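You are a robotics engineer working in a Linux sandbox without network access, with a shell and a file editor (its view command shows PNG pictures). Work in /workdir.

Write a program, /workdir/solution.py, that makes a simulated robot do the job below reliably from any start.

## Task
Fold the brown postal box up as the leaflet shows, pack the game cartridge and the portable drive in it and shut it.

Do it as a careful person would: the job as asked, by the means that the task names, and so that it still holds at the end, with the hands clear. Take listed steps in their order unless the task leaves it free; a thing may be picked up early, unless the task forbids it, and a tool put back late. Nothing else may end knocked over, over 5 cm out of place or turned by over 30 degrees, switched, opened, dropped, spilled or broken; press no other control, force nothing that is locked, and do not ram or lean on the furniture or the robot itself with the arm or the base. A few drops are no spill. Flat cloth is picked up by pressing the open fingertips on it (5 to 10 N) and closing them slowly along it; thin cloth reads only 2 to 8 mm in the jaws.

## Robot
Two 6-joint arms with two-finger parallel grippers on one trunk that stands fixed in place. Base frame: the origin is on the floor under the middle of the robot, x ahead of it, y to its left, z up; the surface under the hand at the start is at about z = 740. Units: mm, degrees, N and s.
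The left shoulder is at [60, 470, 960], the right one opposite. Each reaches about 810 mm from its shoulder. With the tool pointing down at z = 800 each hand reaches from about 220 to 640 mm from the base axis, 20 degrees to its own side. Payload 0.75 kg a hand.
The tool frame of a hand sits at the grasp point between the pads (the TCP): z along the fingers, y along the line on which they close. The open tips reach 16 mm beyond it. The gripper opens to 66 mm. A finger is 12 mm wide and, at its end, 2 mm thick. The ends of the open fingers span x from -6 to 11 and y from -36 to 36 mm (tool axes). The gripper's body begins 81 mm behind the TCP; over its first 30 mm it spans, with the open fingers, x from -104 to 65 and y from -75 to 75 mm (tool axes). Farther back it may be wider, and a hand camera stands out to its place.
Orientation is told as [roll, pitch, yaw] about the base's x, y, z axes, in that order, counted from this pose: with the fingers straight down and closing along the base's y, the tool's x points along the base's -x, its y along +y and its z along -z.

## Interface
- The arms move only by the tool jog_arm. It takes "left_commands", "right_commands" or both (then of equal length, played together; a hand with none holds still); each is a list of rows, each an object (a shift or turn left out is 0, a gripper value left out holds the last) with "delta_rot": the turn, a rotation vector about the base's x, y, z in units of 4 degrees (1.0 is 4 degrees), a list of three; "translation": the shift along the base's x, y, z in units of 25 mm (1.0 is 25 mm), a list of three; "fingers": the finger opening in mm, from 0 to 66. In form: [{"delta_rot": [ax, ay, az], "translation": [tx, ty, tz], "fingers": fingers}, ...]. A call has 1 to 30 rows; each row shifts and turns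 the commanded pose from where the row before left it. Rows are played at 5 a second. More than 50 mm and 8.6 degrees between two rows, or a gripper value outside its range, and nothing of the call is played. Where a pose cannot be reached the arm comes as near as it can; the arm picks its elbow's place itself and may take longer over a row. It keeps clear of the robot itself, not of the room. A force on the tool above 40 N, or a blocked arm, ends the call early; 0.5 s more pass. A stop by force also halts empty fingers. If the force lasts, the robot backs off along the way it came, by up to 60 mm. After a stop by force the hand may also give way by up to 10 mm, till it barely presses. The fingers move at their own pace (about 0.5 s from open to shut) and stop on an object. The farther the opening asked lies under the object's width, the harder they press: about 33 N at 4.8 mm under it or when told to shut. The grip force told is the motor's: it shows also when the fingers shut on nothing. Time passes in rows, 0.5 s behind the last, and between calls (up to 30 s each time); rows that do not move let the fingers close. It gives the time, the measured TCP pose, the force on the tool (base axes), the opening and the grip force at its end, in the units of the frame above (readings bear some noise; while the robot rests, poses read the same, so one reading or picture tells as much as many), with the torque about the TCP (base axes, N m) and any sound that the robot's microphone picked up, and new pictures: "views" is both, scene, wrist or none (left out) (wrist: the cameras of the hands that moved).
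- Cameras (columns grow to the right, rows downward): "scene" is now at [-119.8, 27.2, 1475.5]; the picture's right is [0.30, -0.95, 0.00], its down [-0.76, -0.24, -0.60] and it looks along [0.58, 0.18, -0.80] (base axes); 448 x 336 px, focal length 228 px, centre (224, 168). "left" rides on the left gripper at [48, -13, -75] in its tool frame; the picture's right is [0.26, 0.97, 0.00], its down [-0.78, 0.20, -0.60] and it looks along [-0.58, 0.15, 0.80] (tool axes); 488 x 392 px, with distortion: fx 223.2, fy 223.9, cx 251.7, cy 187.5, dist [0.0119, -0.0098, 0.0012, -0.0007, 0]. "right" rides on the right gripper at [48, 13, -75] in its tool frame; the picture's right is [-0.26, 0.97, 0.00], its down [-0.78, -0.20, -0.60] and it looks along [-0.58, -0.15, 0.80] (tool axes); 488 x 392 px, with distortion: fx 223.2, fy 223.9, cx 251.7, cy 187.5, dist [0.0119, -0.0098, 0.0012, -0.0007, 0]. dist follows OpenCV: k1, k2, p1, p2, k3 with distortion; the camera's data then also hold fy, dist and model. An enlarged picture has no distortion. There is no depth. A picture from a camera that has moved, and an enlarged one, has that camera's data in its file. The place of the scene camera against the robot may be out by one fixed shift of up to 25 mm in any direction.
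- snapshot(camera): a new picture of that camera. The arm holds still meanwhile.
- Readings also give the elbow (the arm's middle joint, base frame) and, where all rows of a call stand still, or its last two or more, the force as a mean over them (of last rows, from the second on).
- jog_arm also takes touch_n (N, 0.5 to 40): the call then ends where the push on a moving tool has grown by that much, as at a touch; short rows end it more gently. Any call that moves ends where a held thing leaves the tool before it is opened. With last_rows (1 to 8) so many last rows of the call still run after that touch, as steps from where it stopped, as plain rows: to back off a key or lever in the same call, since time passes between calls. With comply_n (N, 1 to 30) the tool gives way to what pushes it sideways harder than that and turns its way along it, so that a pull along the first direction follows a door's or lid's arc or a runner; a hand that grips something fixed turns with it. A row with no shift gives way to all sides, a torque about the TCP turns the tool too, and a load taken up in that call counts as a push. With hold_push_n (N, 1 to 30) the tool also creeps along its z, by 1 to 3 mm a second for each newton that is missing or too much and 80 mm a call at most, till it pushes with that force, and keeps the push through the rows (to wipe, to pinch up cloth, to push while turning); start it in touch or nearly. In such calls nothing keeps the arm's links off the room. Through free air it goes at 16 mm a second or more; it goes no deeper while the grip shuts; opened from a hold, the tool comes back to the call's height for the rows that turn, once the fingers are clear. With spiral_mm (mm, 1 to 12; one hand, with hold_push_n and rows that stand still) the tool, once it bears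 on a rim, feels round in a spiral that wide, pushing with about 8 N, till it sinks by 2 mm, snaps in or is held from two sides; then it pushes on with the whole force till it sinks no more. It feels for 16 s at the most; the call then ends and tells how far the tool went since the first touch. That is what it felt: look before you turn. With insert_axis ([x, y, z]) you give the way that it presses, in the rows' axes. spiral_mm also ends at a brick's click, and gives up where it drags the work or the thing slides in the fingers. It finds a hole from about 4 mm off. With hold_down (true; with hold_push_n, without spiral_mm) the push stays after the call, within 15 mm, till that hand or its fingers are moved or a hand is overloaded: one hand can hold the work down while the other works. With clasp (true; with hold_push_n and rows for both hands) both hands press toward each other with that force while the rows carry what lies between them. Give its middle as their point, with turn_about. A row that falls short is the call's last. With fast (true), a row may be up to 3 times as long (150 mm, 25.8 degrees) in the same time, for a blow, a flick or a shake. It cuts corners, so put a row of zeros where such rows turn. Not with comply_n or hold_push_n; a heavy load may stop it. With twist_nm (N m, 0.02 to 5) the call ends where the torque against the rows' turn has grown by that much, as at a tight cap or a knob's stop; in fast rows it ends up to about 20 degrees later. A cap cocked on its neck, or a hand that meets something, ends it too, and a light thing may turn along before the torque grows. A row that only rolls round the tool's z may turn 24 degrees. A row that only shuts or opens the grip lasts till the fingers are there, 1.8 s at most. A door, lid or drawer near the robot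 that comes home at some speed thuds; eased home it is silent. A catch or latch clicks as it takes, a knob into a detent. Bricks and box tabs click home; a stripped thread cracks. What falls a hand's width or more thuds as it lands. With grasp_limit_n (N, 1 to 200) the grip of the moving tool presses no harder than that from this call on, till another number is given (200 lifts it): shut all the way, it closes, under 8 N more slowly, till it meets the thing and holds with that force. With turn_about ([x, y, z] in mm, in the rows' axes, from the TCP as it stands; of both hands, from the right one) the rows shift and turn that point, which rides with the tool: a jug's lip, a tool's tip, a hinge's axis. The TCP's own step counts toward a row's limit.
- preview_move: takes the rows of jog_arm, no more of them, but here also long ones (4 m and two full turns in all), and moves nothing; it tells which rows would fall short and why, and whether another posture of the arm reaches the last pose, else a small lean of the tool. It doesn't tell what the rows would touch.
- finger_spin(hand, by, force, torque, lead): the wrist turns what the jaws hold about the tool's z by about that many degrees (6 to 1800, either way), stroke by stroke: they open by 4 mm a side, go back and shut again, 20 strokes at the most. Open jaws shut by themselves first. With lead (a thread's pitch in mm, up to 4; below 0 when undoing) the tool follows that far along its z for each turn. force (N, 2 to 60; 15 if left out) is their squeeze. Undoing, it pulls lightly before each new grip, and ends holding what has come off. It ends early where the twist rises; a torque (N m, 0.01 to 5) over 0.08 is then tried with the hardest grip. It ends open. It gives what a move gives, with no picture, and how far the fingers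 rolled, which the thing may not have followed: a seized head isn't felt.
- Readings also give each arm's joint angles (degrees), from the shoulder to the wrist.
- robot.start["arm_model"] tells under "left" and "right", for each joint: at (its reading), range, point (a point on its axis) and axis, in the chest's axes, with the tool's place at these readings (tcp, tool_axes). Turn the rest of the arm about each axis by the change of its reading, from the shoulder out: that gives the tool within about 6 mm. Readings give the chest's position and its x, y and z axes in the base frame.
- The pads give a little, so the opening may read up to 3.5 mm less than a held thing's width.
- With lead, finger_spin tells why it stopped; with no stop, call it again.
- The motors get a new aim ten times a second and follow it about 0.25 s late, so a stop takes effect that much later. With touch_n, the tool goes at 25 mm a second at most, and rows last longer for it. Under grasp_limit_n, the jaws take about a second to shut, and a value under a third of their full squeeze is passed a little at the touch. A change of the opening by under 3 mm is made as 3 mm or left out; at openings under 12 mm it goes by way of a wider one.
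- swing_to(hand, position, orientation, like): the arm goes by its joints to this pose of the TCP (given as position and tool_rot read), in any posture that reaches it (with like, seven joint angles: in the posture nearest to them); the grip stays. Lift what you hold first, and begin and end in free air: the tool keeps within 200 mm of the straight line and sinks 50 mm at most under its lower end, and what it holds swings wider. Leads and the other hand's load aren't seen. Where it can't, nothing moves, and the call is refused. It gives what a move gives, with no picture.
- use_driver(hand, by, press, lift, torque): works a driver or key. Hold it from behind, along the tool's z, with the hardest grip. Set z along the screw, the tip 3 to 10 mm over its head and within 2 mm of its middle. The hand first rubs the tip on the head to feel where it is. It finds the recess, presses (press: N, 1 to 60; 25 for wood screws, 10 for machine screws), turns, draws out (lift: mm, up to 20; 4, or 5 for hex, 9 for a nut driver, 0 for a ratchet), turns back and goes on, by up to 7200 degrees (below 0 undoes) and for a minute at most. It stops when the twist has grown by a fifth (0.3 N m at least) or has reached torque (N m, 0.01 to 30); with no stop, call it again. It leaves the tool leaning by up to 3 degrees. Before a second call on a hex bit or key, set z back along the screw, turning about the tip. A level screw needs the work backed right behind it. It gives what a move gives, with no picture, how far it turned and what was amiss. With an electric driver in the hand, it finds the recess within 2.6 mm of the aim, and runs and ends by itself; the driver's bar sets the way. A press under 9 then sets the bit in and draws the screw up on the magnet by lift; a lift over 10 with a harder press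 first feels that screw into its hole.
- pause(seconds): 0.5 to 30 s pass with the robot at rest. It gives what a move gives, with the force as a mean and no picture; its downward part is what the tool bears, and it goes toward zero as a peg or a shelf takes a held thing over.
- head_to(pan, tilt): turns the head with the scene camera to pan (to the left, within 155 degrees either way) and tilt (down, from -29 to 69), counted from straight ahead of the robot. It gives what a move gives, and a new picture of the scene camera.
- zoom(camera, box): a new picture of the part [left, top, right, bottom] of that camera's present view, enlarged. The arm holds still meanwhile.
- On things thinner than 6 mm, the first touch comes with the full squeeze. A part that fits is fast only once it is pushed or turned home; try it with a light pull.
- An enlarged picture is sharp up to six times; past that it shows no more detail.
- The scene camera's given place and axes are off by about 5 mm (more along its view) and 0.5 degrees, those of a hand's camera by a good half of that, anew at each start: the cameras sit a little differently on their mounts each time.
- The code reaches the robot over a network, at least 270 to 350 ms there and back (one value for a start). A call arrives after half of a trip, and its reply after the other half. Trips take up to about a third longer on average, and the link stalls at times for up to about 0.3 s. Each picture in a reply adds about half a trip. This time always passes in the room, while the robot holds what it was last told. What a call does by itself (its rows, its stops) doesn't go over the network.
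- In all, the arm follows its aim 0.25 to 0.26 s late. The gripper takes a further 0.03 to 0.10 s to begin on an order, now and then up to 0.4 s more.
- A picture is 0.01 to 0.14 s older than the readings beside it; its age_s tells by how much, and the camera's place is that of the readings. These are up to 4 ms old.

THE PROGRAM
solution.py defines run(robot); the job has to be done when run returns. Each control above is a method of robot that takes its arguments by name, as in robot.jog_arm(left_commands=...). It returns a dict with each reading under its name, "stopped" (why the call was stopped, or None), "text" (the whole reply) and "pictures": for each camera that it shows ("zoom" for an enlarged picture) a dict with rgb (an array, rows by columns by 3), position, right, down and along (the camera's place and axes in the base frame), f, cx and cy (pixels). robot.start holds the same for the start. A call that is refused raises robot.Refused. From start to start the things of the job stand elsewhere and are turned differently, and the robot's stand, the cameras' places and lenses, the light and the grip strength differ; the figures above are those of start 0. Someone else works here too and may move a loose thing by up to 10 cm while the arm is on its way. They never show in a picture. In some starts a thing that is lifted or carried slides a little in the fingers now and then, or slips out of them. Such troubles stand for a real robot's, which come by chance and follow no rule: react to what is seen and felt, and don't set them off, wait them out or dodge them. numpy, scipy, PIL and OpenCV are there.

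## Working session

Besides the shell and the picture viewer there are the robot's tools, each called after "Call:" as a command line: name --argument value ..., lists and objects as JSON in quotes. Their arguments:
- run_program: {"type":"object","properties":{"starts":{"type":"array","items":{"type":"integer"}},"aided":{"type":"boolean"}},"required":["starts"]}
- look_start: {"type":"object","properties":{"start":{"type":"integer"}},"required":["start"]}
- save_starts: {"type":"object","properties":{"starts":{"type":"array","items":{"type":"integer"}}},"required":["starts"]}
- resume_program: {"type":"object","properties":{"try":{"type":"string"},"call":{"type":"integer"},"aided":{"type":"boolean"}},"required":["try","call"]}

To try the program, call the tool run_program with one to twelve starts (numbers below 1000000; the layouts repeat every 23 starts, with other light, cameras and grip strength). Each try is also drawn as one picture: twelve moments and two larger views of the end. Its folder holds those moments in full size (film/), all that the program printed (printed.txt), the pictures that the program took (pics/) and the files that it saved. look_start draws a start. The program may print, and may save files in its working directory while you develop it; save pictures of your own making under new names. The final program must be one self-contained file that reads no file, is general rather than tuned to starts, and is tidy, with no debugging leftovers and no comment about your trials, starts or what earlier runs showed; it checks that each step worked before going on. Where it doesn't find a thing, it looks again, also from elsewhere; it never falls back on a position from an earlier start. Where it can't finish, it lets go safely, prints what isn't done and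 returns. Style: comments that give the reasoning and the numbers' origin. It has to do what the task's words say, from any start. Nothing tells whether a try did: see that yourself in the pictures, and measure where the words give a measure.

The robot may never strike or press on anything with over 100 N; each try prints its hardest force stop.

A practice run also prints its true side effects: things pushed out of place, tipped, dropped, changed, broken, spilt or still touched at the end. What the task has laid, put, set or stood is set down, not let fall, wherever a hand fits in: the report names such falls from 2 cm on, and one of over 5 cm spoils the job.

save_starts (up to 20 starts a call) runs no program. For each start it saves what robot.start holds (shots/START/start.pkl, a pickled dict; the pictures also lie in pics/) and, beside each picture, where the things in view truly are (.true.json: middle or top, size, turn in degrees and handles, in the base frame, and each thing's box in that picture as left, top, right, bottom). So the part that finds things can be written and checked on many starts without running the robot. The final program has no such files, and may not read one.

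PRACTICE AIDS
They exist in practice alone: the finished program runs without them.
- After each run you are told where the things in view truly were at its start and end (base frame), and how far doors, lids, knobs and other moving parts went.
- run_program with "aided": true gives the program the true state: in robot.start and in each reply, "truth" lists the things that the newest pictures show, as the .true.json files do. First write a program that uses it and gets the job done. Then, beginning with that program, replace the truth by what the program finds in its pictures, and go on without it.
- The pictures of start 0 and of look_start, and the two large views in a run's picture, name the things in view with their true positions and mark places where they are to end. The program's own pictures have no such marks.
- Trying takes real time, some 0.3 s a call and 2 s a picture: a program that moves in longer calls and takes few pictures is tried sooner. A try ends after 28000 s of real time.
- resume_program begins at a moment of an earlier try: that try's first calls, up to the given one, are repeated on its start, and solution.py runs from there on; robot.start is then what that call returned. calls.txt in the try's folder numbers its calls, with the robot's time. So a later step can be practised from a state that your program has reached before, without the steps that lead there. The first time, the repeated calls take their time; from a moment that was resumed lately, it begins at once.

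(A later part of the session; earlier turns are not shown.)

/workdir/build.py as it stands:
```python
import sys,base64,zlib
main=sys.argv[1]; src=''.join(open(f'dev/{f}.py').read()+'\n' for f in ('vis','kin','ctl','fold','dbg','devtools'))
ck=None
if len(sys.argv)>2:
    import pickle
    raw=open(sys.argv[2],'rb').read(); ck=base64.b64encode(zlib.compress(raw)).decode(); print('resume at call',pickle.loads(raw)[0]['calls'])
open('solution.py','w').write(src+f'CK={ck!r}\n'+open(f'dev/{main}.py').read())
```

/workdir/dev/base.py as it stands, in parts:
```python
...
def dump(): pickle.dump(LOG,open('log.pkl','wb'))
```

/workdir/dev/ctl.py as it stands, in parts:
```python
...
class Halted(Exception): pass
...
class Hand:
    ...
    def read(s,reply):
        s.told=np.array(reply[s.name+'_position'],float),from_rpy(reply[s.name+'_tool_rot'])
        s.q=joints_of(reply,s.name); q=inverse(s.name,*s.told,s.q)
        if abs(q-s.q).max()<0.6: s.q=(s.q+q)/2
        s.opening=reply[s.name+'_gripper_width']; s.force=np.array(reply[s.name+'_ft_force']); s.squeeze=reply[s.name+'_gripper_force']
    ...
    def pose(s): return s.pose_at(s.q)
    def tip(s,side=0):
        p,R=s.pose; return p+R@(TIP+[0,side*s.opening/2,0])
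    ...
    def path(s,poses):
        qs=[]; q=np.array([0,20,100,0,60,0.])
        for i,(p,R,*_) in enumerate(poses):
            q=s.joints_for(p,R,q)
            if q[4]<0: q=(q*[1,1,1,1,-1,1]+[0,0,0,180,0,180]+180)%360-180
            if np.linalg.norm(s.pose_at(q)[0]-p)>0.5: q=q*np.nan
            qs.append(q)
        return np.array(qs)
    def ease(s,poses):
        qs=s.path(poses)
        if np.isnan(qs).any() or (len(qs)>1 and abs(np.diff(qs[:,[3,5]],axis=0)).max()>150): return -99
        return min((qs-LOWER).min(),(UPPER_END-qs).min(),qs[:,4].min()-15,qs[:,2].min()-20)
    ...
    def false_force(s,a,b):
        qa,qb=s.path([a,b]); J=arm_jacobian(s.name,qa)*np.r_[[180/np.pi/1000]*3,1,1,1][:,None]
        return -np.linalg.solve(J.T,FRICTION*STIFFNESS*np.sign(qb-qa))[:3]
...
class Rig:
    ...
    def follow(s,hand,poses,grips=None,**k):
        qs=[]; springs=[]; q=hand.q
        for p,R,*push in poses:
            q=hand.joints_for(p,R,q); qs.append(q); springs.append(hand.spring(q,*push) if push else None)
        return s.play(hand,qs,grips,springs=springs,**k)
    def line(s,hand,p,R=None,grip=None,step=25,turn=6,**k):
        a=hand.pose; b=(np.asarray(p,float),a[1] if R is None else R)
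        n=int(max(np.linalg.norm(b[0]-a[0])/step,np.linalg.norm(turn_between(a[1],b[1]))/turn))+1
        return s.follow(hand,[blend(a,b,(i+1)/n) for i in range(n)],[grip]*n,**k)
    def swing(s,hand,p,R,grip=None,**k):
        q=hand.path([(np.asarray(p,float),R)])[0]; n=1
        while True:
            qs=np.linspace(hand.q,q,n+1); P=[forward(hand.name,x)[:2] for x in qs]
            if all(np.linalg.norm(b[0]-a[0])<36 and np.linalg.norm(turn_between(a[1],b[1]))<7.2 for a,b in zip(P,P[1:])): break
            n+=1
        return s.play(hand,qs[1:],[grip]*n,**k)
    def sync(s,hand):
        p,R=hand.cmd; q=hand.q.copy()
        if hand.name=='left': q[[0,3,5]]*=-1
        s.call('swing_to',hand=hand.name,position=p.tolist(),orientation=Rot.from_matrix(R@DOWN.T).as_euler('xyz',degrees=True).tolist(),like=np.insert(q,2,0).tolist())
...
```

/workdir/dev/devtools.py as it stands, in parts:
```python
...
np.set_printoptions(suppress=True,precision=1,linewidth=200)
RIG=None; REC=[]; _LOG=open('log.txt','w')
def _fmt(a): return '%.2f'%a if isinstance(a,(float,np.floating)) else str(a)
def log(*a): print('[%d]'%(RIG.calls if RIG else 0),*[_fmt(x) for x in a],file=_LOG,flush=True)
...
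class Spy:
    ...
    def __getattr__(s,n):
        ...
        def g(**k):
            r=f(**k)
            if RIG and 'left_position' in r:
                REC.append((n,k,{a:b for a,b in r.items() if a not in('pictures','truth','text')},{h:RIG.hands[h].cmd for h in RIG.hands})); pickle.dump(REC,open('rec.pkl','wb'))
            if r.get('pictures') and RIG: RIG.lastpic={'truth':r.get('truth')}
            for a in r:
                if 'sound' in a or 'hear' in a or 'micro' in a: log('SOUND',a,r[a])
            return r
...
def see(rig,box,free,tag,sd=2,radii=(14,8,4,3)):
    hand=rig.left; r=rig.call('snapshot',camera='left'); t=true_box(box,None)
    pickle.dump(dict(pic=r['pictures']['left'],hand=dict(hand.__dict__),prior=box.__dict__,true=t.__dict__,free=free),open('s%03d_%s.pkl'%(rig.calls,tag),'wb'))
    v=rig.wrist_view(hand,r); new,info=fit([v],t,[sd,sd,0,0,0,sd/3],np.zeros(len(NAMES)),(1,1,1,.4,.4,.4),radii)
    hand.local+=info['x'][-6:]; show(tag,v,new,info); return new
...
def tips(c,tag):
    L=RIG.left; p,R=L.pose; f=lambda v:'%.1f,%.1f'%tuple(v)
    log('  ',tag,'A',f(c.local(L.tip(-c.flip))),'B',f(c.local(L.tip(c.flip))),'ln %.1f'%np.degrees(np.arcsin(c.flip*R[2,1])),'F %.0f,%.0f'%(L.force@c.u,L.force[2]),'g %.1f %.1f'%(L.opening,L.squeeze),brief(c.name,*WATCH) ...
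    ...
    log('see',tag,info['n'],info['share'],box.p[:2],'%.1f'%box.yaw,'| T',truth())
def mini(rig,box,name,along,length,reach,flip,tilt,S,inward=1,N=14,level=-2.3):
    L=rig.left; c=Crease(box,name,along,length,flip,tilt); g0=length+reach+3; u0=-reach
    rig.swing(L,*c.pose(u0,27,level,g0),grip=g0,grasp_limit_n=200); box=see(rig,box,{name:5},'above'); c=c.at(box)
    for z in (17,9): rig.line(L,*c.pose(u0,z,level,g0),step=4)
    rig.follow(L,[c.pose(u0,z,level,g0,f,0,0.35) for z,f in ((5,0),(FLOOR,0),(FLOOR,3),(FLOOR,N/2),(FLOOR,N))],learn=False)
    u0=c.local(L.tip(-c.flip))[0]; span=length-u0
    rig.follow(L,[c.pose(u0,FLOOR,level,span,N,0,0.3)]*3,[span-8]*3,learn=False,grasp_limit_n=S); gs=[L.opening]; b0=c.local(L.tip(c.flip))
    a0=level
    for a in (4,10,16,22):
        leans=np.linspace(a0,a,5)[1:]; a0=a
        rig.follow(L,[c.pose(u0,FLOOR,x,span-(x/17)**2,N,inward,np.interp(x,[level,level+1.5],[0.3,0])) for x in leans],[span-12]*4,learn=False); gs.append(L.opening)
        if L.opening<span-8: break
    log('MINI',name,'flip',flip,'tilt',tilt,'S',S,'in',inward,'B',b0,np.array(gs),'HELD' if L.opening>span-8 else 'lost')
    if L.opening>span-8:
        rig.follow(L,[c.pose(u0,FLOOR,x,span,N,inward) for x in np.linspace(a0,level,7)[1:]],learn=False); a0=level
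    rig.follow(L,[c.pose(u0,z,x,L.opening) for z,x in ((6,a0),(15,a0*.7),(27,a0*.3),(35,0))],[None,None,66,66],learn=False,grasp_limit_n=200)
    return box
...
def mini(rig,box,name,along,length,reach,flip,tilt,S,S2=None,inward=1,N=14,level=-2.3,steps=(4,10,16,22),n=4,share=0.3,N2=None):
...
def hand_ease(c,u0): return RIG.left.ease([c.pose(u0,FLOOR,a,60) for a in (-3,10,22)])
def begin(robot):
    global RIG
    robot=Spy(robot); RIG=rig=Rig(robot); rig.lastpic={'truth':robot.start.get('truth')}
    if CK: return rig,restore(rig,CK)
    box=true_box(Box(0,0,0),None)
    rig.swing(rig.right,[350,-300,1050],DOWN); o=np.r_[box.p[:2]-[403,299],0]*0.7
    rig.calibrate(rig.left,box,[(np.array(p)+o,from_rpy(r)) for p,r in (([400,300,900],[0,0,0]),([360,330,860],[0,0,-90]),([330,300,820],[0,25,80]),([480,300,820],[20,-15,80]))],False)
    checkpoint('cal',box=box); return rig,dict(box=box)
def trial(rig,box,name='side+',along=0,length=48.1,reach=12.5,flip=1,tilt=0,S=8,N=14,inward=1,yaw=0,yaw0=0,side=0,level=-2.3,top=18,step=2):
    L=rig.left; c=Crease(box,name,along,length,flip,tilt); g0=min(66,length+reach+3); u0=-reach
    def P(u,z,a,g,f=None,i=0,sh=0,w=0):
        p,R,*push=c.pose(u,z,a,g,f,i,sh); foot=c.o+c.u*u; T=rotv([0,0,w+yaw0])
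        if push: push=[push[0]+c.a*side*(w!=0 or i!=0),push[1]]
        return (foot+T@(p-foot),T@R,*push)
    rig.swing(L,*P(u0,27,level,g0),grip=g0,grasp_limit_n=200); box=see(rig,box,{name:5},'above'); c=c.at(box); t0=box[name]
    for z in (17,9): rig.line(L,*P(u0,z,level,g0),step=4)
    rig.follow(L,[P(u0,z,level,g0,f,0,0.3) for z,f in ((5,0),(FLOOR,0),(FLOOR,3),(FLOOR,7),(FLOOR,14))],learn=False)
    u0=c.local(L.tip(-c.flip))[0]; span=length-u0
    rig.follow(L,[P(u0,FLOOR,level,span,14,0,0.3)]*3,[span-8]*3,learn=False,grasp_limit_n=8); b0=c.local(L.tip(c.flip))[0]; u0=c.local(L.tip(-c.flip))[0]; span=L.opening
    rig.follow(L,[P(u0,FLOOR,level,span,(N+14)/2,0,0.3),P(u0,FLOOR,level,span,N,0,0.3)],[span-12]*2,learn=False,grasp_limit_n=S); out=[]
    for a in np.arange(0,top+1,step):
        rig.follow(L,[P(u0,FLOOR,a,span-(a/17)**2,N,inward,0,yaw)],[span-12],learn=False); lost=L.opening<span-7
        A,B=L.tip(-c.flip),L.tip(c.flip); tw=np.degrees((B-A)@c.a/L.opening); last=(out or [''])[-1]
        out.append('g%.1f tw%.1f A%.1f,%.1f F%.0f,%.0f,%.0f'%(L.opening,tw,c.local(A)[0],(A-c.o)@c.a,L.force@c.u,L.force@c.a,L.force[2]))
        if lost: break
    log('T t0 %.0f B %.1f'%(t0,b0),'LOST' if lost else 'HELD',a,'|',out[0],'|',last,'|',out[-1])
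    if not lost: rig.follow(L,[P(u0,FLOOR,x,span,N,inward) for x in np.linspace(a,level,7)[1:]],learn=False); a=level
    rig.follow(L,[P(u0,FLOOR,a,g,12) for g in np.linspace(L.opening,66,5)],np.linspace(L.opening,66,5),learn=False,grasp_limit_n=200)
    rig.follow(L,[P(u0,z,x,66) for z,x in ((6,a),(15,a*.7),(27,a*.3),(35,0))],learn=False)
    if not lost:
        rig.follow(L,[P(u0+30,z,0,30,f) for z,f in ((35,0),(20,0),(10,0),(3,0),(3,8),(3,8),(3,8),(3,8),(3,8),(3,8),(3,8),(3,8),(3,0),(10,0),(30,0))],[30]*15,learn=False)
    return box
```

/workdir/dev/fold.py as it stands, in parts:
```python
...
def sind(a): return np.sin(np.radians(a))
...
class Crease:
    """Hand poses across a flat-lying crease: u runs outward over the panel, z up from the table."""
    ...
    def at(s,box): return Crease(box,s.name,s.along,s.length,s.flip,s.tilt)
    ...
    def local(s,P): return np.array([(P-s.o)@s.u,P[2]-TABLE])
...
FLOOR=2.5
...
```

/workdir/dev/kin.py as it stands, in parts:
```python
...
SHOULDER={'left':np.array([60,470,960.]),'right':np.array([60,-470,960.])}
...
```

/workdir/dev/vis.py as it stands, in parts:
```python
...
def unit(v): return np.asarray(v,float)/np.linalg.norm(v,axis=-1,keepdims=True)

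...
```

```bash
cd /workdir; python3 - <<'E'
s=open('dev/ctl.py').read()
s=s.replace("""        q=hand.path([(np.asarray(p,float),R)])[0]; n=1
        while True:
""","""        q=hand.path([(np.asarray(p,float),R)])[0]
        if np.isnan(q).any(): raise Halted('pose out of reach')
        for n in range(1,120):
""").replace("""for a,b in zip(P,P[1:])): break
            n+=1
""","""for a,b in zip(P,P[1:])): break
""")
open('dev/ctl.py','w').write(s)
s=open('dev/devtools.py').read()
i=s.index('def mini('); j=s.index('def begin(')
s=s[:i]+s[j:s.index('def trial(')]
s=s.replace("""    global RIG
    robot=Spy""","""    global RIG
    import signal
    def boom(*a): raise SystemError('wall clock guard')
    try: signal.signal(signal.SIGALRM,boom); signal.alarm(LIMIT)
    except Exception as e: print('no alarm',e)
    robot=Spy""").replace("RIG=None;","LIMIT=1500; T0=time.time(); RIG=None;")
s=s.replace("            r=f(**k)\n","            if time.time()-T0>LIMIT: raise SystemError('time guard')\n            r=f(**k)\n")
s=s.replace("; pickle.dump(REC,open('rec.pkl','wb'))","")
open('dev/devtools.py','w').write(s)
E
cat > dev/p3.py <<'E'
LIMIT=700
PAN=[('side+',0,48.1),('side-',0,48.1),('top',0,51.3),('flap',0,39.2),('wing+',185,39.6),('wing-',185,39.6)]
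def attempt(rig,box,name,along,length,var):
    L=rig.left; reach=min(21,63-length); g0=66 if length>45 else 63
    def easy(c): return L.ease([c.pose(-reach,FLOOR,a,60) for a in (-4,10,24)])
    c=max([Crease(box,name,along,length,f,t) for f in (1,-1) for t in (0,12,-12)],key=lambda c:min(easy(c),5)-abs(c.tilt)/4)
    if easy(c)<0: log('SKIP',name); return box
    cos=unit((c.o-SHOULDER['left'])*[1,1,0])@c.u
    level,share,N0,N,S0,S,drag={'A':(-2.5,.3,14,14,8,4.5,0),'B':(-3.5,.6,18,14,8,4.5,0),'C':(-2.5,.3,10,12,5,2,0),'E':(-4.5,1,12,14,4,4,13),'F':(-4.5,1,12,14,2.5,2.5,13)}[var]
    u0=-reach; Z=lambda a,g:max(FLOOR,-(g+5.6)*sind(a)-0.8) if drag else FLOOR
    rig.line(L,L.pose[0]*[1,1,0]+[0,0,max(830,L.pose[0][2])])
    rig.swing(L,*c.pose(u0,30,level,g0),grip=g0,grasp_limit_n=200); rig.sync(L); box=see(rig,box,{name:5},'above'); c=c.at(box); z0=Z(level,g0)
    for z in (15,7): rig.line(L,*c.pose(u0,z0+z,level,g0),step=4)
    if drag:
        rig.follow(L,[c.pose(u0-d,z0+z,level,g0,f,0,share) for z,f,d in ((2.5,0,0),(0,0,0),(0,3,0),(0,4,3),(0,4,6),(0,4,9),(0,4,drag),(0,4,drag))],learn=False,views='wrist'); tips(c,'drag')
        b=c.local(L.tip(c.flip))[0]; c.o=c.o+c.u*min(0,b-length); u0=c.local(L.tip(-c.flip))[0]
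        rig.follow(L,[c.pose(u0+d,z0,level,g0-d,N0,2,share) for d in (0,0,2,4,4)],[g0,g0,g0-8,g0-8,g0-8],learn=False,grasp_limit_n=S0)
    else:
        rig.follow(L,[c.pose(u0,z,level,g0,f,0,share) for z,f in ((5,0),(FLOOR,0),(FLOOR,3),(FLOOR,N0/2),(FLOOR,N0))],learn=False)
        u0=c.local(L.tip(-c.flip))[0]; span=length-u0
        rig.follow(L,[c.pose(u0,FLOOR,level,span,N0,0,share)]*3,[span-8]*3,learn=False,grasp_limit_n=S0)
    tips(c,'close'); u0=c.local(L.tip(-c.flip))[0]; span=min(L.opening,length-u0+1); a=level; out=[]; lost=False
    for top,n in ((3,6),(8,3),(13,3),(18,3),(24,3)):
        leans=np.linspace(a,top,n+1)[1:]; a=top
        ff=L.false_force(c.pose(u0,FLOOR,a-1,span),c.pose(u0,FLOOR,a,span))[2]
        rig.follow(L,[c.pose(u0,Z(x,span),x,span-(x/17)**2,np.clip(N-ff/2,11,17),1,np.interp(x,[-3.5,-1],[share,0])) for x in leans],[span-14]*n,learn=False,grasp_limit_n=S,views='wrist' if top in (3,24) else 'none'); tips(c,'lift')
        out.append('%.1f/%.0f'%(L.opening,L.squeeze)); lost=L.opening<span-11
        if lost: break
    rig.follow(L,[c.pose(u0,z,x,L.opening) for z,x in ((6,a),(15,a*.7),(27,a*.3),(45,0))],[None,66,66,66],learn=False,grasp_limit_n=200)
    box=see(rig,box,{name:5},'after')
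    log('RES',var,name,'cos %.1f tilt %d'%(cos,c.tilt),'LOST' if lost else 'HELD',a,'span %.1f'%span,' '.join(out),'rest %.1f'%(box[name]+(box['inner'] if name=='top' else 0)))
    return box
def run(robot):
    rig,ex=begin(robot); box=ex['box']; k=int(box.p[0]+box.p[1]); t0=time.time()
    for i,(name,along,length) in enumerate(PAN):
        try: box=attempt(rig,box,name,along,length,'ABCEFEF'[(k+i)%7])
        except Halted as e:
            log('RES halted',name,e); L=rig.left; rig.line(L,L.pose[0]+[0,0,60],grip=66)
    log('RES time',time.time()-T0)
E
python3 build.py p3
```

```text
(no output)
```

Call:
run_program --starts '[0,1,7,8,9,10,11,22]' --aided true

```text
start 0: the program ran to its end; ended at 152 s after 88 calls; force stops 0; side effects: none; picture: runs/046_start0/film.png
truly, at the start (base frame, mm): brown postal box middle [408.0, 292.0, 741.0], turned -29.0 degrees; game cartridge middle [351.0, 13.0, 748.0], turned 175.0 degrees; brown postal box inside top [409.0, 293.0, 743.0], turned -29.0 degrees; portable drive middle [458.0, 53.0, 748.0], turned 136.0 degrees; new stick module middle [439.0, -820.0, 775.0], turned -89.0 degrees; gamepad faceplate middle [445.0, -840.0, 776.0], turned -90.0 degrees; brown postal box back wall middle [451.0, 369.0, 741.0], turned to -0.0 degrees (shut 90.0, open 0.0); brown postal box left side middle [311.0, 345.0, 741.0], turned to -0.0 degrees (shut 90.0, open 0.0); modular gamepad shell middle [428.0, -840.0, 761.0], turned -90.0 degrees; brown postal box left back ear middle [353.0, 422.0, 741.0], turned to 0.0 degrees (shut 90.0, open 0.0); right stick module middle [439.0, -860.0, 775.0], turned -91.0 degrees; brown postal box front wall middle [366.0, 214.0, 741.0], turned to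 -0.0 degrees (shut 90.0, open 0.0); brown postal box lid middle [490.0, 442.0, 741.0], turned to -0.0 degrees (shut 90.0, open 0.0); brown postal box right side middle [505.0, 239.0, 741.0], turned to -0.0 degrees (shut 90.0, open 0.0); brown postal box right back ear middle [547.0, 316.0, 741.0], turned to 0.0 degrees (shut 90.0, open 0.0); brown postal box left lid wing middle [404.0, 492.0, 741.0], turned to 0.0 degrees (shut 90.0, open 0.0)
truly, at the end (base frame, mm): brown postal box middle [402.0, 280.0, 742.0], turned -26.0 degrees; game cartridge middle [351.0, 13.0, 748.0], turned 175.0 degrees; brown postal box inside top [403.0, 281.0, 743.0], turned -26.0 degrees; portable drive middle [458.0, 53.0, 748.0], turned 136.0 degrees; brown postal box left lid wing middle [389.0, 480.0, 742.0], turned to 0.3 degrees (shut 90.0, open 0.0); brown postal box lid middle [477.0, 434.0, 741.0], turned to 0.1 degrees (shut 90.0, open 0.0); brown postal box left back ear middle [341.0, 407.0, 744.0], turned to 0.1 degrees (shut 90.0, open 0.0); brown postal box lid flap middle [512.0, 504.0, 742.0], turned to 0.2 degrees (shut 90.0, open 0.0); brown postal box back wall middle [441.0, 359.0, 742.0], turned to -0.1 degrees (shut 90.0, open 0.0); brown postal box left side middle [303.0, 328.0, 744.0], turned to 5.9 degrees (shut 90.0, open 0.0); brown postal box right lid wing middle [568.0, 392.0, 742.0], turned to 0.3 degrees (shut 90.0, open 0.0); brown postal box right back ear middle [540.0, 310.0, 742.0], turned to 0.2 degrees (shut 90.0, open 0.0); brown postal box right side middle [501.0, 231.0, 742.0], turned to 0.3 degrees (shut 90.0, open 0.0); brown postal box left front ear middle [263.0, 247.0, 744.0], turned to -0.0 degrees (shut 90.0, open 0.0); brown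 postal box front wall middle [363.0, 200.0, 742.0], turned to -0.0 degrees (shut 90.0, open 0.0); brown postal box wall top middle [351.0, 176.0, 742.0], turned to 0.5 degrees (shut 90.0, open 0.0)
truly, parts that move: brown postal box back wall turns from 90 (shut) to 0 (open) degrees: -0 at the start, -0.1 to 0.1 on the way, -0.1 at the end; brown postal box left side turns from 90 (shut) to 0 (open) degrees: -0 at the start, -0 to 22.4 on the way, 5.9 at the end; brown postal box left back ear turns from 90 (shut) to 0 (open) degrees: 0 at the start, 0 to 0.1 on the way, 0.1 at the end; brown postal box front wall turns from 90 (shut) to 0 (open) degrees: -0 at the start, -0.1 to 0.1 on the way, -0 at the end; brown postal box lid turns from 90 (shut) to 0 (open) degrees: -0 at the start, -0 to 0.1 on the way, 0.1 at the end; brown postal box right side turns from 90 (shut) to 0 (open) degrees: -0 at the start, -0 to 5.8 on the way, 0.3 at the end; brown postal box right back ear turns from 90 (shut) to 0 (open) degrees: 0 at the start, 0 to 0.2 on the way, 0.2 at the end; brown postal box left lid wing turns from 90 (shut) to 0 (open) degrees: 0 at the start, 0 to 12.9 on the way, 0.3 at the end

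start 1: the program ran to its end; ended at 142 s after 76 calls; force stops 0; side effects: none; picture: runs/046_start1/film.png
truly, at the start (base frame, mm): brown postal box middle [311.0, 251.0, 741.0], turned -19.0 degrees; game cartridge middle [539.0, 64.0, 748.0], turned 69.0 degrees; brown postal box inside top [312.0, 252.0, 743.0], turned -19.0 degrees; portable drive middle [443.0, 56.0, 748.0], turned -99.0 degrees; video lead middle [310.0, -130.0, 743.0]; video plug middle [430.0, -102.0, 745.0], turned -90.0 degrees; video plug middle [430.0, -158.0, 745.0], turned -90.0 degrees; brown postal box right front ear middle [387.0, 130.0, 741.0], turned to -0.0 degrees (shut 90.0, open 0.0); brown postal box inner wall middle [265.0, 116.0, 741.0], turned to 0.0 degrees (shut 90.0, open 0.0); brown postal box back wall middle [340.0, 334.0, 741.0], turned to -0.0 degrees (shut 90.0, open 0.0); brown postal box wall top middle [274.0, 141.0, 741.0], turned to -0.0 degrees (shut 90.0, open 0.0); brown postal box left back ear middle [235.0, 369.0, 741.0], turned to 0.0 degrees (shut 90.0, open 0.0); network plug middle [434.0, -235.0, 746.0], turned -90.0 degrees; brown postal box lid middle [367.0, 413.0, 741.0], turned to -0.0 degrees (shut 90.0, open 0.0); brown postal box left side middle [207.0, 287.0, 741.0], turned to -0.0 degrees (shut 90.0, open 0.0); brown postal box left lid wing middle [274.0, 448.0, 741.0], turned to 0.0 degrees (shut 90.0, open 0.0)
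truly, at the end (base frame, mm): brown postal box middle [306.0, 258.0, 742.0], turned -17.0 degrees; game cartridge middle [539.0, 64.0, 748.0], turned 69.0 degrees; brown postal box inside top [306.0, 259.0, 743.0], turned -17.0 degrees; portable drive middle [443.0, 56.0, 748.0], turned -99.0 degrees; brown postal box left lid wing middle [262.0, 453.0, 742.0], turned to 1.0 degrees (shut 90.0, open 0.0); brown postal box lid middle [356.0, 421.0, 741.0], turned to 0.2 degrees (shut 90.0, open 0.0); brown postal box left back ear middle [226.0, 374.0, 742.0], turned to 0.1 degrees (shut 90.0, open 0.0); brown postal box lid flap middle [379.0, 496.0, 742.0], turned to 0.2 degrees (shut 90.0, open 0.0); brown postal box back wall middle [332.0, 342.0, 742.0], turned to -0.3 degrees (shut 90.0, open 0.0); brown postal box right lid wing middle [452.0, 395.0, 742.0], turned to 0.9 degrees (shut 90.0, open 0.0); brown postal box right back ear middle [437.0, 309.0, 742.0], turned to 0.1 degrees (shut 90.0, open 0.0); brown postal box right side middle [412.0, 225.0, 742.0], turned to 0.8 degrees (shut 90.0, open 0.0); brown postal box front wall middle [280.0, 173.0, 742.0], turned to -0.0 degrees (shut 90.0, open 0.0); brown postal box wall top middle [272.0, 147.0, 742.0], turned to 0.7 degrees (shut 90.0, open 0.0); network lead middle [312.0, -263.0, 743.0]; network plug middle [434.0, -291.0, 746.0], turned -90.0 degrees
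truly, parts that move: brown postal box right front ear turns from 90 (shut) to 0 (open) degrees: -0 at the start, -0 to 0.3 on the way, 0.3 at the end; brown postal box inner wall turns from 90 (shut) to 0 (open) degrees: 0 at the start, -0.2 to 9.4 on the way, -0.1 at the end; brown postal box back wall turns from 90 (shut) to 0 (open) degrees: -0 at the start, -0.3 to 0.1 on the way, -0.3 at the end; brown postal box wall top turns from 90 (shut) to 0 (open) degrees: -0 at the start, -0 to 10.2 on the way, 0.7 at the end; brown postal box left back ear turns from 90 (shut) to 0 (open) degrees: 0 at the start, 0 to 0.1 on the way, 0.1 at the end; brown postal box lid turns from 90 (shut) to 0 (open) degrees: -0 at the start, -0 to 0.2 on the way, 0.2 at the end; brown postal box left side turns from 90 (shut) to 0 (open) degrees: -0 at the start, -0 to 0.2 on the way, 0.2 at the end; brown postal box left lid wing turns from 90 (shut) to 0 (open) degrees: 0 at the start, 0 to 15 on the way, 1 at the end

start 7: the program ran to its end; ended at 132 s after 75 calls; force stops 0; side effects: none; picture: runs/046_start7/film.png
truly, at the start (base frame, mm): brown postal box middle [360.0, 288.0, 741.0], turned -62.0 degrees; game cartridge middle [339.0, -12.0, 748.0], turned 168.0 degrees; brown postal box inside top [361.0, 288.0, 743.0], turned -62.0 degrees; portable drive middle [506.0, 93.0, 748.0], turned -80.0 degrees; video plug middle [430.0, -102.0, 745.0], turned -90.0 degrees; video lead middle [310.0, -130.0, 743.0]; brown postal box right front ear middle [333.0, 148.0, 741.0], turned to -0.0 degrees (shut 90.0, open 0.0); video plug middle [430.0, -158.0, 745.0], turned -90.0 degrees; brown postal box right side middle [412.0, 190.0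, 741.0], turned to 0.0 degrees (shut 90.0, open 0.0); brown postal box left back ear middle [385.0, 426.0, 741.0], turned to 0.0 degrees (shut 90.0, open 0.0); brown postal box left side middle [308.0, 385.0, 741.0], turned to 0.0 degrees (shut 90.0, open 0.0); network plug middle [434.0, -235.0, 746.0], turned -90.0 degrees; brown postal box inner wall middle [234.0, 220.0, 741.0], turned to -0.0 degrees (shut 90.0, open 0.0); brown postal box wall top middle [258.0, 233.0, 741.0], turned to -0.0 degrees (shut 90.0, open 0.0); brown postal box left lid wing middle [466.0, 457.0, 741.0], turned to 0.0 degrees (shut 90.0, open 0.0); brown postal box back wall middle [438.0, 329.0, 741.0], turned to -0.0 degrees (shut 90.0, open 0.0)
truly, at the end (base frame, mm): brown postal box middle [355.0, 288.0, 742.0], turned -62.0 degrees; game cartridge middle [339.0, -12.0, 748.0], turned 168.0 degrees; brown postal box inside top [356.0, 289.0, 743.0], turned -62.0 degrees; portable drive middle [506.0, 93.0, 748.0], turned -80.0 degrees; brown postal box left lid wing middle [463.0, 457.0, 742.0], turned to 0.9 degrees (shut 90.0, open 0.0); brown postal box lid middle [507.0, 367.0, 741.0], turned to 0.2 degrees (shut 90.0, open 0.0); brown postal box left back ear middle [381.0, 427.0, 742.0], turned to 0.3 degrees (shut 90.0, open 0.0); brown postal box lid flap middle [576.0, 404.0, 742.0], turned to 0.2 degrees (shut 90.0, open 0.0); brown postal box back wall middle [433.0, 329.0, 742.0], turned to -0.2 degrees (shut 90.0, open 0.0); brown postal box left side middle [304.0, 386.0, 742.0], turned to 0.8 degrees (shut 90.0, open 0.0); brown postal box right lid wing middle [555.0, 280.0, 742.0], turned to 0.4 degrees (shut 90.0, open 0.0); brown postal box right back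 ear middle [484.0, 231.0, 742.0], turned to 0.3 degrees (shut 90.0, open 0.0); brown postal box right side middle [406.0, 190.0, 742.0], turned to 0.2 degrees (shut 90.0, open 0.0); brown postal box left front ear middle [224.0, 344.0, 742.0], turned to 0.0 degrees (shut 90.0, open 0.0); brown postal box front wall middle [277.0, 247.0, 742.0], turned to 0.1 degrees (shut 90.0, open 0.0); brown postal box wall top middle [252.0, 235.0, 742.0], turned to 0.0 degrees (shut 90.0, open 0.0)
truly, parts that move: brown postal box right front ear turns from 90 (shut) to 0 (open) degrees: -0 at the start, -0 to 0.1 on the way, 0.1 at the end; brown postal box right side turns from 90 (shut) to 0 (open) degrees: 0 at the start, 0 to 10.5 on the way, 0.2 at the end; brown postal box left back ear turns from 90 (shut) to 0 (open) degrees: 0 at the start, 0 to 0.4 on the way, 0.3 at the end; brown postal box left side turns from 90 (shut) to 0 (open) degrees: 0 at the start, 0 to 11.4 on the way, 0.8 at the end; brown postal box inner wall turns from 90 (shut) to 0 (open) degrees: -0 at the start, -0 to -0 on the way, -0 at the end; brown postal box wall top turns from 90 (shut) to 0 (open) degrees: -0 at the start, -0 to -0 on the way, 0 at the end; brown postal box left lid wing turns from 90 (shut) to 0 (open) degrees: 0 at the start, 0 to 0.9 on the way, 0.9 at the end; brown postal box back wall turns from 90 (shut) to 0 (open) degrees: -0 at the start, -0.2 to 0.1 on the way, -0.2 at the end

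start 8: the program ran to its end; ended at 143 s after 81 calls; force stops 0; side effects: none; picture: runs/046_start8/film.png
truly, at the start (base frame, mm): brown postal box middle [362.0, 318.0, 741.0], turned -62.0 degrees; game cartridge middle [253.0, 44.0, 748.0], turned -129.0 degrees; brown postal box inside top [363.0, 319.0, 743.0], turned -62.0 degrees; portable drive middle [388.0, 60.0, 748.0], turned -163.0 degrees; brown postal box right front ear middle [335.0, 178.0, 741.0], turned to -0.0 degrees (shut 90.0, open 0.0); video lead middle [310.0, -130.0, 743.0]; brown postal box left back ear middle [386.0, 457.0, 741.0], turned to 0.0 degrees (shut 90.0, open 0.0); brown postal box left side middle [309.0, 416.0, 741.0], turned to 0.0 degrees (shut 90.0, open 0.0); video plug middle [430.0, -102.0, 745.0], turned -90.0 degrees; brown postal box inner wall middle [236.0, 251.0, 741.0], turned to -0.0 degrees (shut 90.0, open 0.0); brown postal box wall top middle [260.0, 263.0, 741.0], turned to -0.0 degrees (shut 90.0, open 0.0); brown postal box right side middle [414.0, 221.0, 741.0], turned to 0.0 degrees (shut 90.0, open 0.0); brown postal box front wall middle [284.0, 276.0, 741.0], turned to -0.0 degrees (shut 90.0, open 0.0); brown postal box left lid wing middle [468.0, 488.0, 741.0], turned to 0.0 degrees (shut 90.0, open 0.0); brown postal box left front ear middle [230.0, 373.0, 741.0], turned to -0.0 degrees (shut 90.0, open 0.0); brown postal box back wall middle [439.0, 360.0, 741.0], turned to -0.0 degrees (shut 90.0, open 0.0)
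truly, at the end (base frame, mm): brown postal box middle [343.0, 320.0, 742.0], turned -61.0 degrees; game cartridge middle [253.0, 44.0, 748.0], turned -129.0 degrees; brown postal box inside top [345.0, 321.0, 743.0], turned -61.0 degrees; portable drive middle [388.0, 60.0, 748.0], turned -163.0 degrees; brown postal box left lid wing middle [447.0, 492.0, 742.0], turned to 0.3 degrees (shut 90.0, open 0.0); brown postal box lid middle [493.0, 403.0, 742.0], turned to 0.1 degrees (shut 90.0, open 0.0); brown postal box left back ear middle [367.0, 459.0, 742.0], turned to 0.2 degrees (shut 90.0, open 0.0); brown postal box lid flap middle [562.0, 441.0, 742.0], turned to 0.2 degrees (shut 90.0, open 0.0); brown postal box back wall middle [421.0, 363.0, 742.0], turned to -0.1 degrees (shut 90.0, open 0.0); brown postal box left side middle [290.0, 417.0, 742.0], turned to 0.1 degrees (shut 90.0, open 0.0); brown postal box right lid wing middle [544.0, 317.0, 742.0], turned to 2.6 degrees (shut 90.0, open 0.0); brown postal box right back ear middle [473.0, 266.0, 742.0], turned to 0.1 degrees (shut 90.0, open 0.0); brown postal box right side middle [397.0, 223.0, 742.0], turned to 1.8 degrees (shut 90.0, open 0.0); brown postal box left front ear middle [211.0, 374.0, 742.0], turned to 0.0 degrees (shut 90.0, open 0.0); brown postal box front wall middle [266.0, 278.0, 742.0], turned to 0.0 degrees (shut 90.0, open 0.0); brown postal box wall top middle [242.0, 264.0, 742.0], turned to 0.0 degrees (shut 90.0, open 0.0)
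truly, parts that move: brown postal box right front ear turns from 90 (shut) to 0 (open) degrees: -0 at the start, -0 to -0 on the way, -0 at the end; brown postal box left back ear turns from 90 (shut) to 0 (open) degrees: 0 at the start, 0 to 0.2 on the way, 0.2 at the end; brown postal box left side turns from 90 (shut) to 0 (open) degrees: 0 at the start, 0 to 11.4 on the way, 0.1 at the end; brown postal box inner wall turns from 90 (shut) to 0 (open) degrees: -0 at the start, -0 to -0 on the way, 0 at the end; brown postal box wall top turns from 90 (shut) to 0 (open) degrees: -0 at the start, -0 to -0 on the way, 0 at the end; brown postal box right side turns from 90 (shut) to 0 (open) degrees: 0 at the start, 0 to 17 on the way, 1.8 at the end; brown postal box front wall turns from 90 (shut) to 0 (open) degrees: -0 at the start, -0 to 0.1 on the way, 0 at the end; brown postal box left lid wing turns from 90 (shut) to 0 (open) degrees: 0 at the start, 0 to 6.5 on the way, 0.3 at the end

start 9: the program ran to its end; ended at 139 s after 81 calls; force stops 1, the hardest at 43 N; side effects: none; picture: runs/046_start9/film.png
truly, at the start (base frame, mm): brown postal box middle [366.0, 327.0, 741.0], turned -30.0 degrees; game cartridge middle [306.0, 44.0, 748.0], turned -159.0 degrees; brown postal box inside top [367.0, 328.0, 743.0], turned -30.0 degrees; portable drive middle [467.0, 59.0, 748.0], turned -46.0 degrees; brown postal box back wall middle [411.0, 403.0, 741.0], turned to -0.0 degrees (shut 90.0, open 0.0); brown postal box lid middle [453.0, 475.0, 741.0], turned to -0.0 degrees (shut 90.0, open 0.0); brown postal box left back ear middle [315.0, 458.0, 741.0], turned to 0.0 degrees (shut 90.0, open 0.0); brown postal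 box left lid wing middle [368.0, 527.0, 741.0], turned to 0.0 degrees (shut 90.0, open 0.0); brown postal box left side middle [271.0, 383.0, 741.0], turned to -0.0 degrees (shut 90.0, open 0.0); brown postal box right back ear middle [506.0, 347.0, 741.0], turned to 0.0 degrees (shut 90.0, open 0.0); brown postal box right lid wing middle [540.0, 427.0, 741.0], turned to 0.0 degrees (shut 90.0, open 0.0); brown postal box lid flap middle [492.0, 542.0, 741.0], turned to 0.0 degrees (shut 90.0, open 0.0); brown postal box right side middle [462.0, 271.0, 741.0], turned to -0.0 degrees (shut 90.0, open 0.0); brown postal box front wall middle [322.0, 250.0, 741.0], turned to -0.0 degrees (shut 90.0, open 0.0); brown postal box left front ear middle [226.0, 305.0, 741.0], turned to -0.0 degrees (shut 90.0, open 0.0); brown postal box wall top middle [308.0, 227.0, 741.0], turned to -0.0 degrees (shut 90.0, open 0.0)
truly, at the end (base frame, mm): brown postal box middle [348.0, 321.0, 742.0], turned -28.0 degrees; game cartridge middle [306.0, 44.0, 748.0], turned -159.0 degrees; brown postal box inside top [348.0, 322.0, 743.0], turned -28.0 degrees; portable drive middle [467.0, 59.0, 748.0], turned -46.0 degrees; brown postal box left lid wing middle [343.0, 521.0, 742.0], turned to 0.1 degrees (shut 90.0, open 0.0); brown postal box lid middle [429.0, 472.0, 741.0], turned to 0.0 degrees (shut 90.0, open 0.0); brown postal box lid flap middle [466.0, 541.0, 742.0], turned to 0.2 degrees (shut 90.0, open 0.0); brown postal box left back ear middle [292.0, 451.0, 742.0], turned to 0.0 degrees (shut 90.0, open 0.0); brown postal box back wall middle [390.0, 399.0, 742.0], turned to -0.0 degrees (shut 90.0, open 0.0); brown postal box right lid wing middle [518.0, 427.0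, 742.0], turned to 0.2 degrees (shut 90.0, open 0.0); brown postal box left side middle [250.0, 374.0, 742.0], turned to 0.1 degrees (shut 90.0, open 0.0); brown postal box right back ear middle [486.0, 346.0, 742.0], turned to 0.1 degrees (shut 90.0, open 0.0); brown postal box right side middle [445.0, 268.0, 742.0], turned to 0.3 degrees (shut 90.0, open 0.0); brown postal box front wall middle [306.0, 243.0, 742.0], turned to -0.0 degrees (shut 90.0, open 0.0); brown postal box wall top middle [293.0, 219.0, 742.0], turned to 0.7 degrees (shut 90.0, open 0.0); network lead middle [312.0, -263.0, 743.0]
truly, parts that move: brown postal box back wall turns from 90 (shut) to 0 (open) degrees: -0 at the start, -0.1 to 0.1 on the way, -0 at the end; brown postal box lid turns from 90 (shut) to 0 (open) degrees: -0 at the start, -0.1 to 0.1 on the way, 0 at the end; brown postal box left back ear turns from 90 (shut) to 0 (open) degrees: 0 at the start, 0 to 0 on the way, 0 at the end; brown postal box left lid wing turns from 90 (shut) to 0 (open) degrees: 0 at the start, 0 to 0.2 on the way, 0.1 at the end; brown postal box left side turns from 90 (shut) to 0 (open) degrees: -0 at the start, -0 to 0.1 on the way, 0.1 at the end; brown postal box right back ear turns from 90 (shut) to 0 (open) degrees: 0 at the start, 0 to 0.1 on the way, 0.1 at the end; brown postal box right lid wing turns from 90 (shut) to 0 (open) degrees: 0 at the start, 0 to 13 on the way, 0.2 at the end; brown postal box lid flap turns from 90 (shut) to 0 (open) degrees: 0 at the start, 0 to 12.6 on the way, 0.2 at the end

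start 10: the program ran to its end; ended at 120 s after 73 calls; force stops 0; side effects: none; picture: runs/046_start10/film.png
truly, at the start (base frame, mm): brown postal box middle [335.0, 294.0, 741.0], turned -73.0 degrees; game cartridge middle [313.0, 51.0, 748.0], turned -139.0 degrees; brown postal box inside top [337.0, 294.0, 743.0], turned -73.0 degrees; portable drive middle [517.0, 55.0, 748.0], turned -139.0 degrees; brown postal box left back ear middle [387.0, 425.0, 741.0], turned to 0.0 degrees (shut 90.0, open 0.0); brown postal box left side middle [303.0, 400.0, 741.0], turned to 0.0 degrees (shut 90.0, open 0.0); brown postal box left lid wing middle [473.0, 439.0, 741.0], turned to 0.0 degrees (shut 90.0, open 0.0); brown postal box left front ear middle [217.0, 374.0, 741.0], turned to -0.0 degrees (shut 90.0, open 0.0); brown postal box back wall middle [420.0, 319.0, 741.0], turned to -0.0 degrees (shut 90.0, open 0.0); left lock ring middle [439.0, -820.0, 774.0], turned -90.0 degrees; new stick module middle [440.0, -820.0, 775.0], turned -89.0 degrees; gamepad faceplate middle [445.0, -840.0, 776.0], turned -90.0 degrees; brown postal box lid middle [499.0, 343.0, 741.0], turned to -0.0 degrees (shut 90.0, open 0.0); brown postal box front wall middle [250.0, 268.0, 741.0], turned to -0.0 degrees (shut 90.0, open 0.0); modular gamepad shell middle [429.0, -840.0, 761.0], turned -90.0 degrees; network plug middle [435.0, -291.0, 746.0], turned -90.0 degrees
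truly, at the end (base frame, mm): brown postal box middle [325.0, 317.0, 742.0], turned -73.0 degrees; game cartridge middle [313.0, 51.0, 748.0], turned -139.0 degrees; brown postal box inside top [327.0, 317.0, 743.0], turned -73.0 degrees; portable drive middle [517.0, 55.0, 748.0], turned -139.0 degrees; brown postal box left lid wing middle [462.0, 464.0, 742.0], turned to 1.4 degrees (shut 90.0, open 0.0); brown postal box lid middle [489.0, 367.0, 741.0], turned to 0.0 degrees (shut 90.0, open 0.0); brown postal box left back ear middle [377.0, 448.0, 742.0], turned to 0.2 degrees (shut 90.0, open 0.0); brown postal box lid flap middle [564.0, 391.0, 742.0], turned to 0.2 degrees (shut 90.0, open 0.0); brown postal box back wall middle [410.0, 343.0, 742.0], turned to -0.0 degrees (shut 90.0, open 0.0); brown postal box left side middle [293.0, 423.0, 742.0], turned to 0.1 degrees (shut 90.0, open 0.0); brown postal box right lid wing middle [521.0, 273.0, 742.0], turned to 0.2 degrees (shut 90.0, open 0.0); brown postal box right back ear middle [442.0, 237.0, 742.0], turned to 0.1 degrees (shut 90.0, open 0.0); brown postal box right side middle [358.0, 211.0, 742.0], turned to 0.2 degrees (shut 90.0, open 0.0); brown postal box left front ear middle [207.0, 396.0, 742.0], turned to 0.0 degrees (shut 90.0, open 0.0); brown postal box front wall middle [241.0, 291.0, 741.0], turned to 0.0 degrees (shut 90.0, open 0.0); brown postal box wall top middle [215.0, 283.0, 741.0], turned to 0.0 degrees (shut 90.0, open 0.0)
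truly, parts that move: brown postal box left back ear turns from 90 (shut) to 0 (open) degrees: 0 at the start, 0 to 0.2 on the way, 0.2 at the end; brown postal box left side turns from 90 (shut) to 0 (open) degrees: 0 at the start, 0 to 11 on the way, 0.1 at the end; brown postal box left lid wing turns from 90 (shut) to 0 (open) degrees: 0 at the start, 0 to 1.4 on the way, 1.4 at the end; brown postal box left front ear turns from 90 (shut) to 0 (open) degrees: -0 at the start, -0 to -0 on the way, 0 at the end; brown postal box back wall turns from 90 (shut) to 0 (open) degrees: -0 at the start, -0.1 to 0.1 on the way, -0 at the end; brown postal box lid turns from 90 (shut) to 0 (open) degrees: -0 at the start, -0.1 to 0.1 on the way, 0 at the end; brown postal box front wall turns from 90 (shut) to 0 (open) degrees: -0 at the start, -0 to -0 on the way, 0 at the end; brown postal box wall top turns from 90 (shut) to 0 (open) degrees: -0 at the start, -0 to -0 on the way, 0 at the end

start 11: the program ran to its end; ended at 125 s after 73 calls; force stops 0; side effects: none; picture: runs/046_start11/film.png
truly, at the start (base frame, mm): brown postal box middle [363.0, 320.0, 741.0], turned -76.0 degrees; game cartridge middle [282.0, 25.0, 748.0], turned -53.0 degrees; brown postal box inside top [364.0, 320.0, 743.0], turned -76.0 degrees; portable drive middle [486.0, 33.0, 748.0], turned 46.0 degrees; video plug middle [430.0, -102.0, 745.0], turned -90.0 degrees; video lead middle [310.0, -130.0, 743.0]; brown postal box left back ear middle [422.0, 448.0, 741.0], turned to 0.0 degrees (shut 90.0, open 0.0); brown postal box left side middle [337.0, 427.0, 741.0], turned to 0.0 degrees (shut 90.0, open 0.0); video plug middle [430.0, -158.0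, 745.0], turned -90.0 degrees; brown postal box left lid wing middle [509.0, 458.0, 741.0], turned to 0.0 degrees (shut 90.0, open 0.0); brown postal box left front ear middle [249.0, 406.0, 741.0], turned to -0.0 degrees (shut 90.0, open 0.0); brown postal box back wall middle [449.0, 341.0, 741.0], turned to -0.0 degrees (shut 90.0, open 0.0); network plug middle [434.0, -235.0, 746.0], turned -90.0 degrees; brown postal box lid middle [529.0, 360.0, 741.0], turned to -0.0 degrees (shut 90.0, open 0.0); brown postal box right front ear middle [301.0, 191.0, 741.0], turned to -0.0 degrees (shut 90.0, open 0.0); brown postal box front wall middle [277.0, 299.0, 741.0], turned to -0.0 degrees (shut 90.0, open 0.0)
truly, at the end (base frame, mm): brown postal box middle [360.0, 322.0, 742.0], turned -77.0 degrees; game cartridge middle [282.0, 25.0, 748.0], turned -53.0 degrees; brown postal box inside top [361.0, 322.0, 743.0], turned -77.0 degrees; portable drive middle [486.0, 33.0, 748.0], turned 46.0 degrees; brown postal box left lid wing middle [506.0, 459.0, 742.0], turned to 0.6 degrees (shut 90.0, open 0.0); brown postal box lid middle [526.0, 361.0, 742.0], turned to 0.1 degrees (shut 90.0, open 0.0); brown postal box left back ear middle [420.0, 449.0, 742.0], turned to 0.2 degrees (shut 90.0, open 0.0); brown postal box lid flap middle [603.0, 379.0, 742.0], turned to 0.1 degrees (shut 90.0, open 0.0); brown postal box back wall middle [446.0, 342.0, 742.0], turned to -0.1 degrees (shut 90.0, open 0.0); brown postal box right lid wing middle [552.0, 264.0, 742.0], turned to 0.4 degrees (shut 90.0, open 0.0); brown postal box left side middle [334.0, 429.0, 742.0], turned to 0.1 degrees (shut 90.0, open 0.0); brown postal box right back ear middle [470.0,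 234.0, 742.0], turned to 0.2 degrees (shut 90.0, open 0.0); brown postal box right side middle [385.0, 214.0, 742.0], turned to 0.1 degrees (shut 90.0, open 0.0); brown postal box left front ear middle [247.0, 409.0, 742.0], turned to 0.0 degrees (shut 90.0, open 0.0); brown postal box front wall middle [274.0, 302.0, 742.0], turned to 0.0 degrees (shut 90.0, open 0.0); brown postal box wall top middle [247.0, 295.0, 742.0], turned to -0.0 degrees (shut 90.0, open 0.0)
truly, parts that move: brown postal box left back ear turns from 90 (shut) to 0 (open) degrees: 0 at the start, 0 to 0.2 on the way, 0.2 at the end; brown postal box left side turns from 90 (shut) to 0 (open) degrees: 0 at the start, 0 to 9.8 on the way, 0.1 at the end; brown postal box left lid wing turns from 90 (shut) to 0 (open) degrees: 0 at the start, 0 to 7.6 on the way, 0.6 at the end; brown postal box left front ear turns from 90 (shut) to 0 (open) degrees: -0 at the start, -0 to -0 on the way, 0 at the end; brown postal box back wall turns from 90 (shut) to 0 (open) degrees: -0 at the start, -0.1 to 0.1 on the way, -0.1 at the end; brown postal box lid turns from 90 (shut) to 0 (open) degrees: -0 at the start, -0 to 0.1 on the way, 0.1 at the end; brown postal box right front ear turns from 90 (shut) to 0 (open) degrees: -0 at the start, -0 to -0 on the way, 0 at the end; brown postal box front wall turns from 90 (shut) to 0 (open) degrees: -0 at the start, -0 to -0 on the way, 0 at the end

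start 22: the program ran to its end; ended at 142 s after 78 calls; force stops 0; side effects: none; picture: runs/046_start22/film.png
truly, at the start (base frame, mm): brown postal box middle [329.0, 251.0, 741.0], turned -56.0 degrees; game cartridge middle [317.0, 19.0, 748.0], turned -128.0 degrees; brown postal box inside top [331.0, 252.0, 743.0], turned -56.0 degrees; portable drive middle [590.0, 85.0, 748.0], turned 107.0 degrees; brown postal box left back ear middle [340.0, 391.0, 741.0], turned to 0.0 degrees (shut 90.0, open 0.0); brown postal box left side middle [267.0, 342.0, 741.0], turned to 0.0 degrees (shut 90.0, open 0.0); brown postal box back wall middle [402.0, 300.0, 741.0], turned to -0.0 degrees (shut 90.0, open 0.0); brown postal box left lid wing middle [418.0, 431.0, 741.0], turned to 0.0 degrees (shut 90.0, open 0.0); brown postal box lid middle [471.0, 347.0, 741.0], turned to -0.0 degrees (shut 90.0, open 0.0); brown postal box front wall middle [256.0, 201.0, 741.0], turned to -0.0 degrees (shut 90.0, open 0.0); brown postal box lid flap middle [536.0, 391.0, 741.0], turned to 0.0 degrees (shut 90.0, open 0.0); brown postal box right back ear middle [464.0, 208.0, 741.0], turned to 0.0 degrees (shut 90.0, open 0.0); new stick module middle [439.0, -820.0, 775.0], turned -89.0 degrees; brown postal box wall top middle [233.0, 186.0, 741.0], turned to -0.0 degrees (shut 90.0, open 0.0); brown postal box right lid wing middle [529.0, 266.0, 741.0], turned to 0.0 degrees (shut 90.0, open 0.0); brown postal box right side middle [391.0, 159.0, 741.0], turned to 0.0 degrees (shut 90.0, open 0.0)
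truly, at the end (base frame, mm): brown postal box middle [321.0, 254.0, 742.0], turned -54.0 degrees; game cartridge middle [317.0, 19.0, 748.0], turned -128.0 degrees; brown postal box inside top [323.0, 255.0, 743.0], turned -54.0 degrees; portable drive middle [590.0, 85.0, 748.0], turned 107.0 degrees; brown postal box left lid wing middle [403.0, 438.0, 742.0], turned to 0.5 degrees (shut 90.0, open 0.0); brown postal box lid middle [459.0, 356.0, 741.0], turned to 0.1 degrees (shut 90.0, open 0.0); brown postal box left back ear middle [327.0, 395.0, 746.0], turned to 0.1 degrees (shut 90.0, open 0.0); brown postal box lid flap middle [523.0, 402.0, 742.0], turned to 0.5 degrees (shut 90.0, open 0.0); brown postal box back wall middle [392.0, 307.0, 742.0], turned to -0.2 degrees (shut 90.0, open 0.0); brown postal box left side middle [256.0, 343.0, 746.0], turned to 11.3 degrees (shut 90.0, open 0.0); brown postal box right lid wing middle [521.0, 277.0, 742.0], turned to 0.2 degrees (shut 90.0, open 0.0); brown postal box right back ear middle [457.0, 217.0, 742.0], turned to 0.2 degrees (shut 90.0, open 0.0); brown postal box right side middle [387.0, 165.0, 742.0], turned to 0.1 degrees (shut 90.0, open 0.0); brown postal box front wall middle [250.0, 202.0, 742.0], turned to 0.1 degrees (shut 90.0, open 0.0); network lead middle [312.0, -263.0, 743.0]; brown postal box wall top middle [228.0, 186.0, 742.0], turned to 0.0 degrees (shut 90.0, open 0.0)
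truly, parts that move: brown postal box left back ear turns from 90 (shut) to 0 (open) degrees: 0 at the start, 0 to 0.1 on the way, 0.1 at the end; brown postal box left side turns from 90 (shut) to 0 (open) degrees: 0 at the start, 0 to 33.3 on the way, 11.3 at the end; brown postal box back wall turns from 90 (shut) to 0 (open) degrees: -0 at the start, -0.2 to 0.1 on the way, -0.2 at the end; brown postal box left lid wing turns from 90 (shut) to 0 (open) degrees: 0 at the start, 0 to 6.7 on the way, 0.5 at the end; brown postal box lid turns from 90 (shut) to 0 (open) degrees: -0 at the start, -0.1 to 0.1 on the way, 0.1 at the end; brown postal box front wall turns from 90 (shut) to 0 (open) degrees: -0 at the start, -0 to 0.2 on the way, 0.1 at the end; brown postal box lid flap turns from 90 (shut) to 0 (open) degrees: 0 at the start, 0 to 8 on the way, 0.5 at the end; brown postal box right back ear turns from 90 (shut) to 0 (open) degrees: 0 at the start, 0 to 0.2 on the way, 0.2 at the end
```

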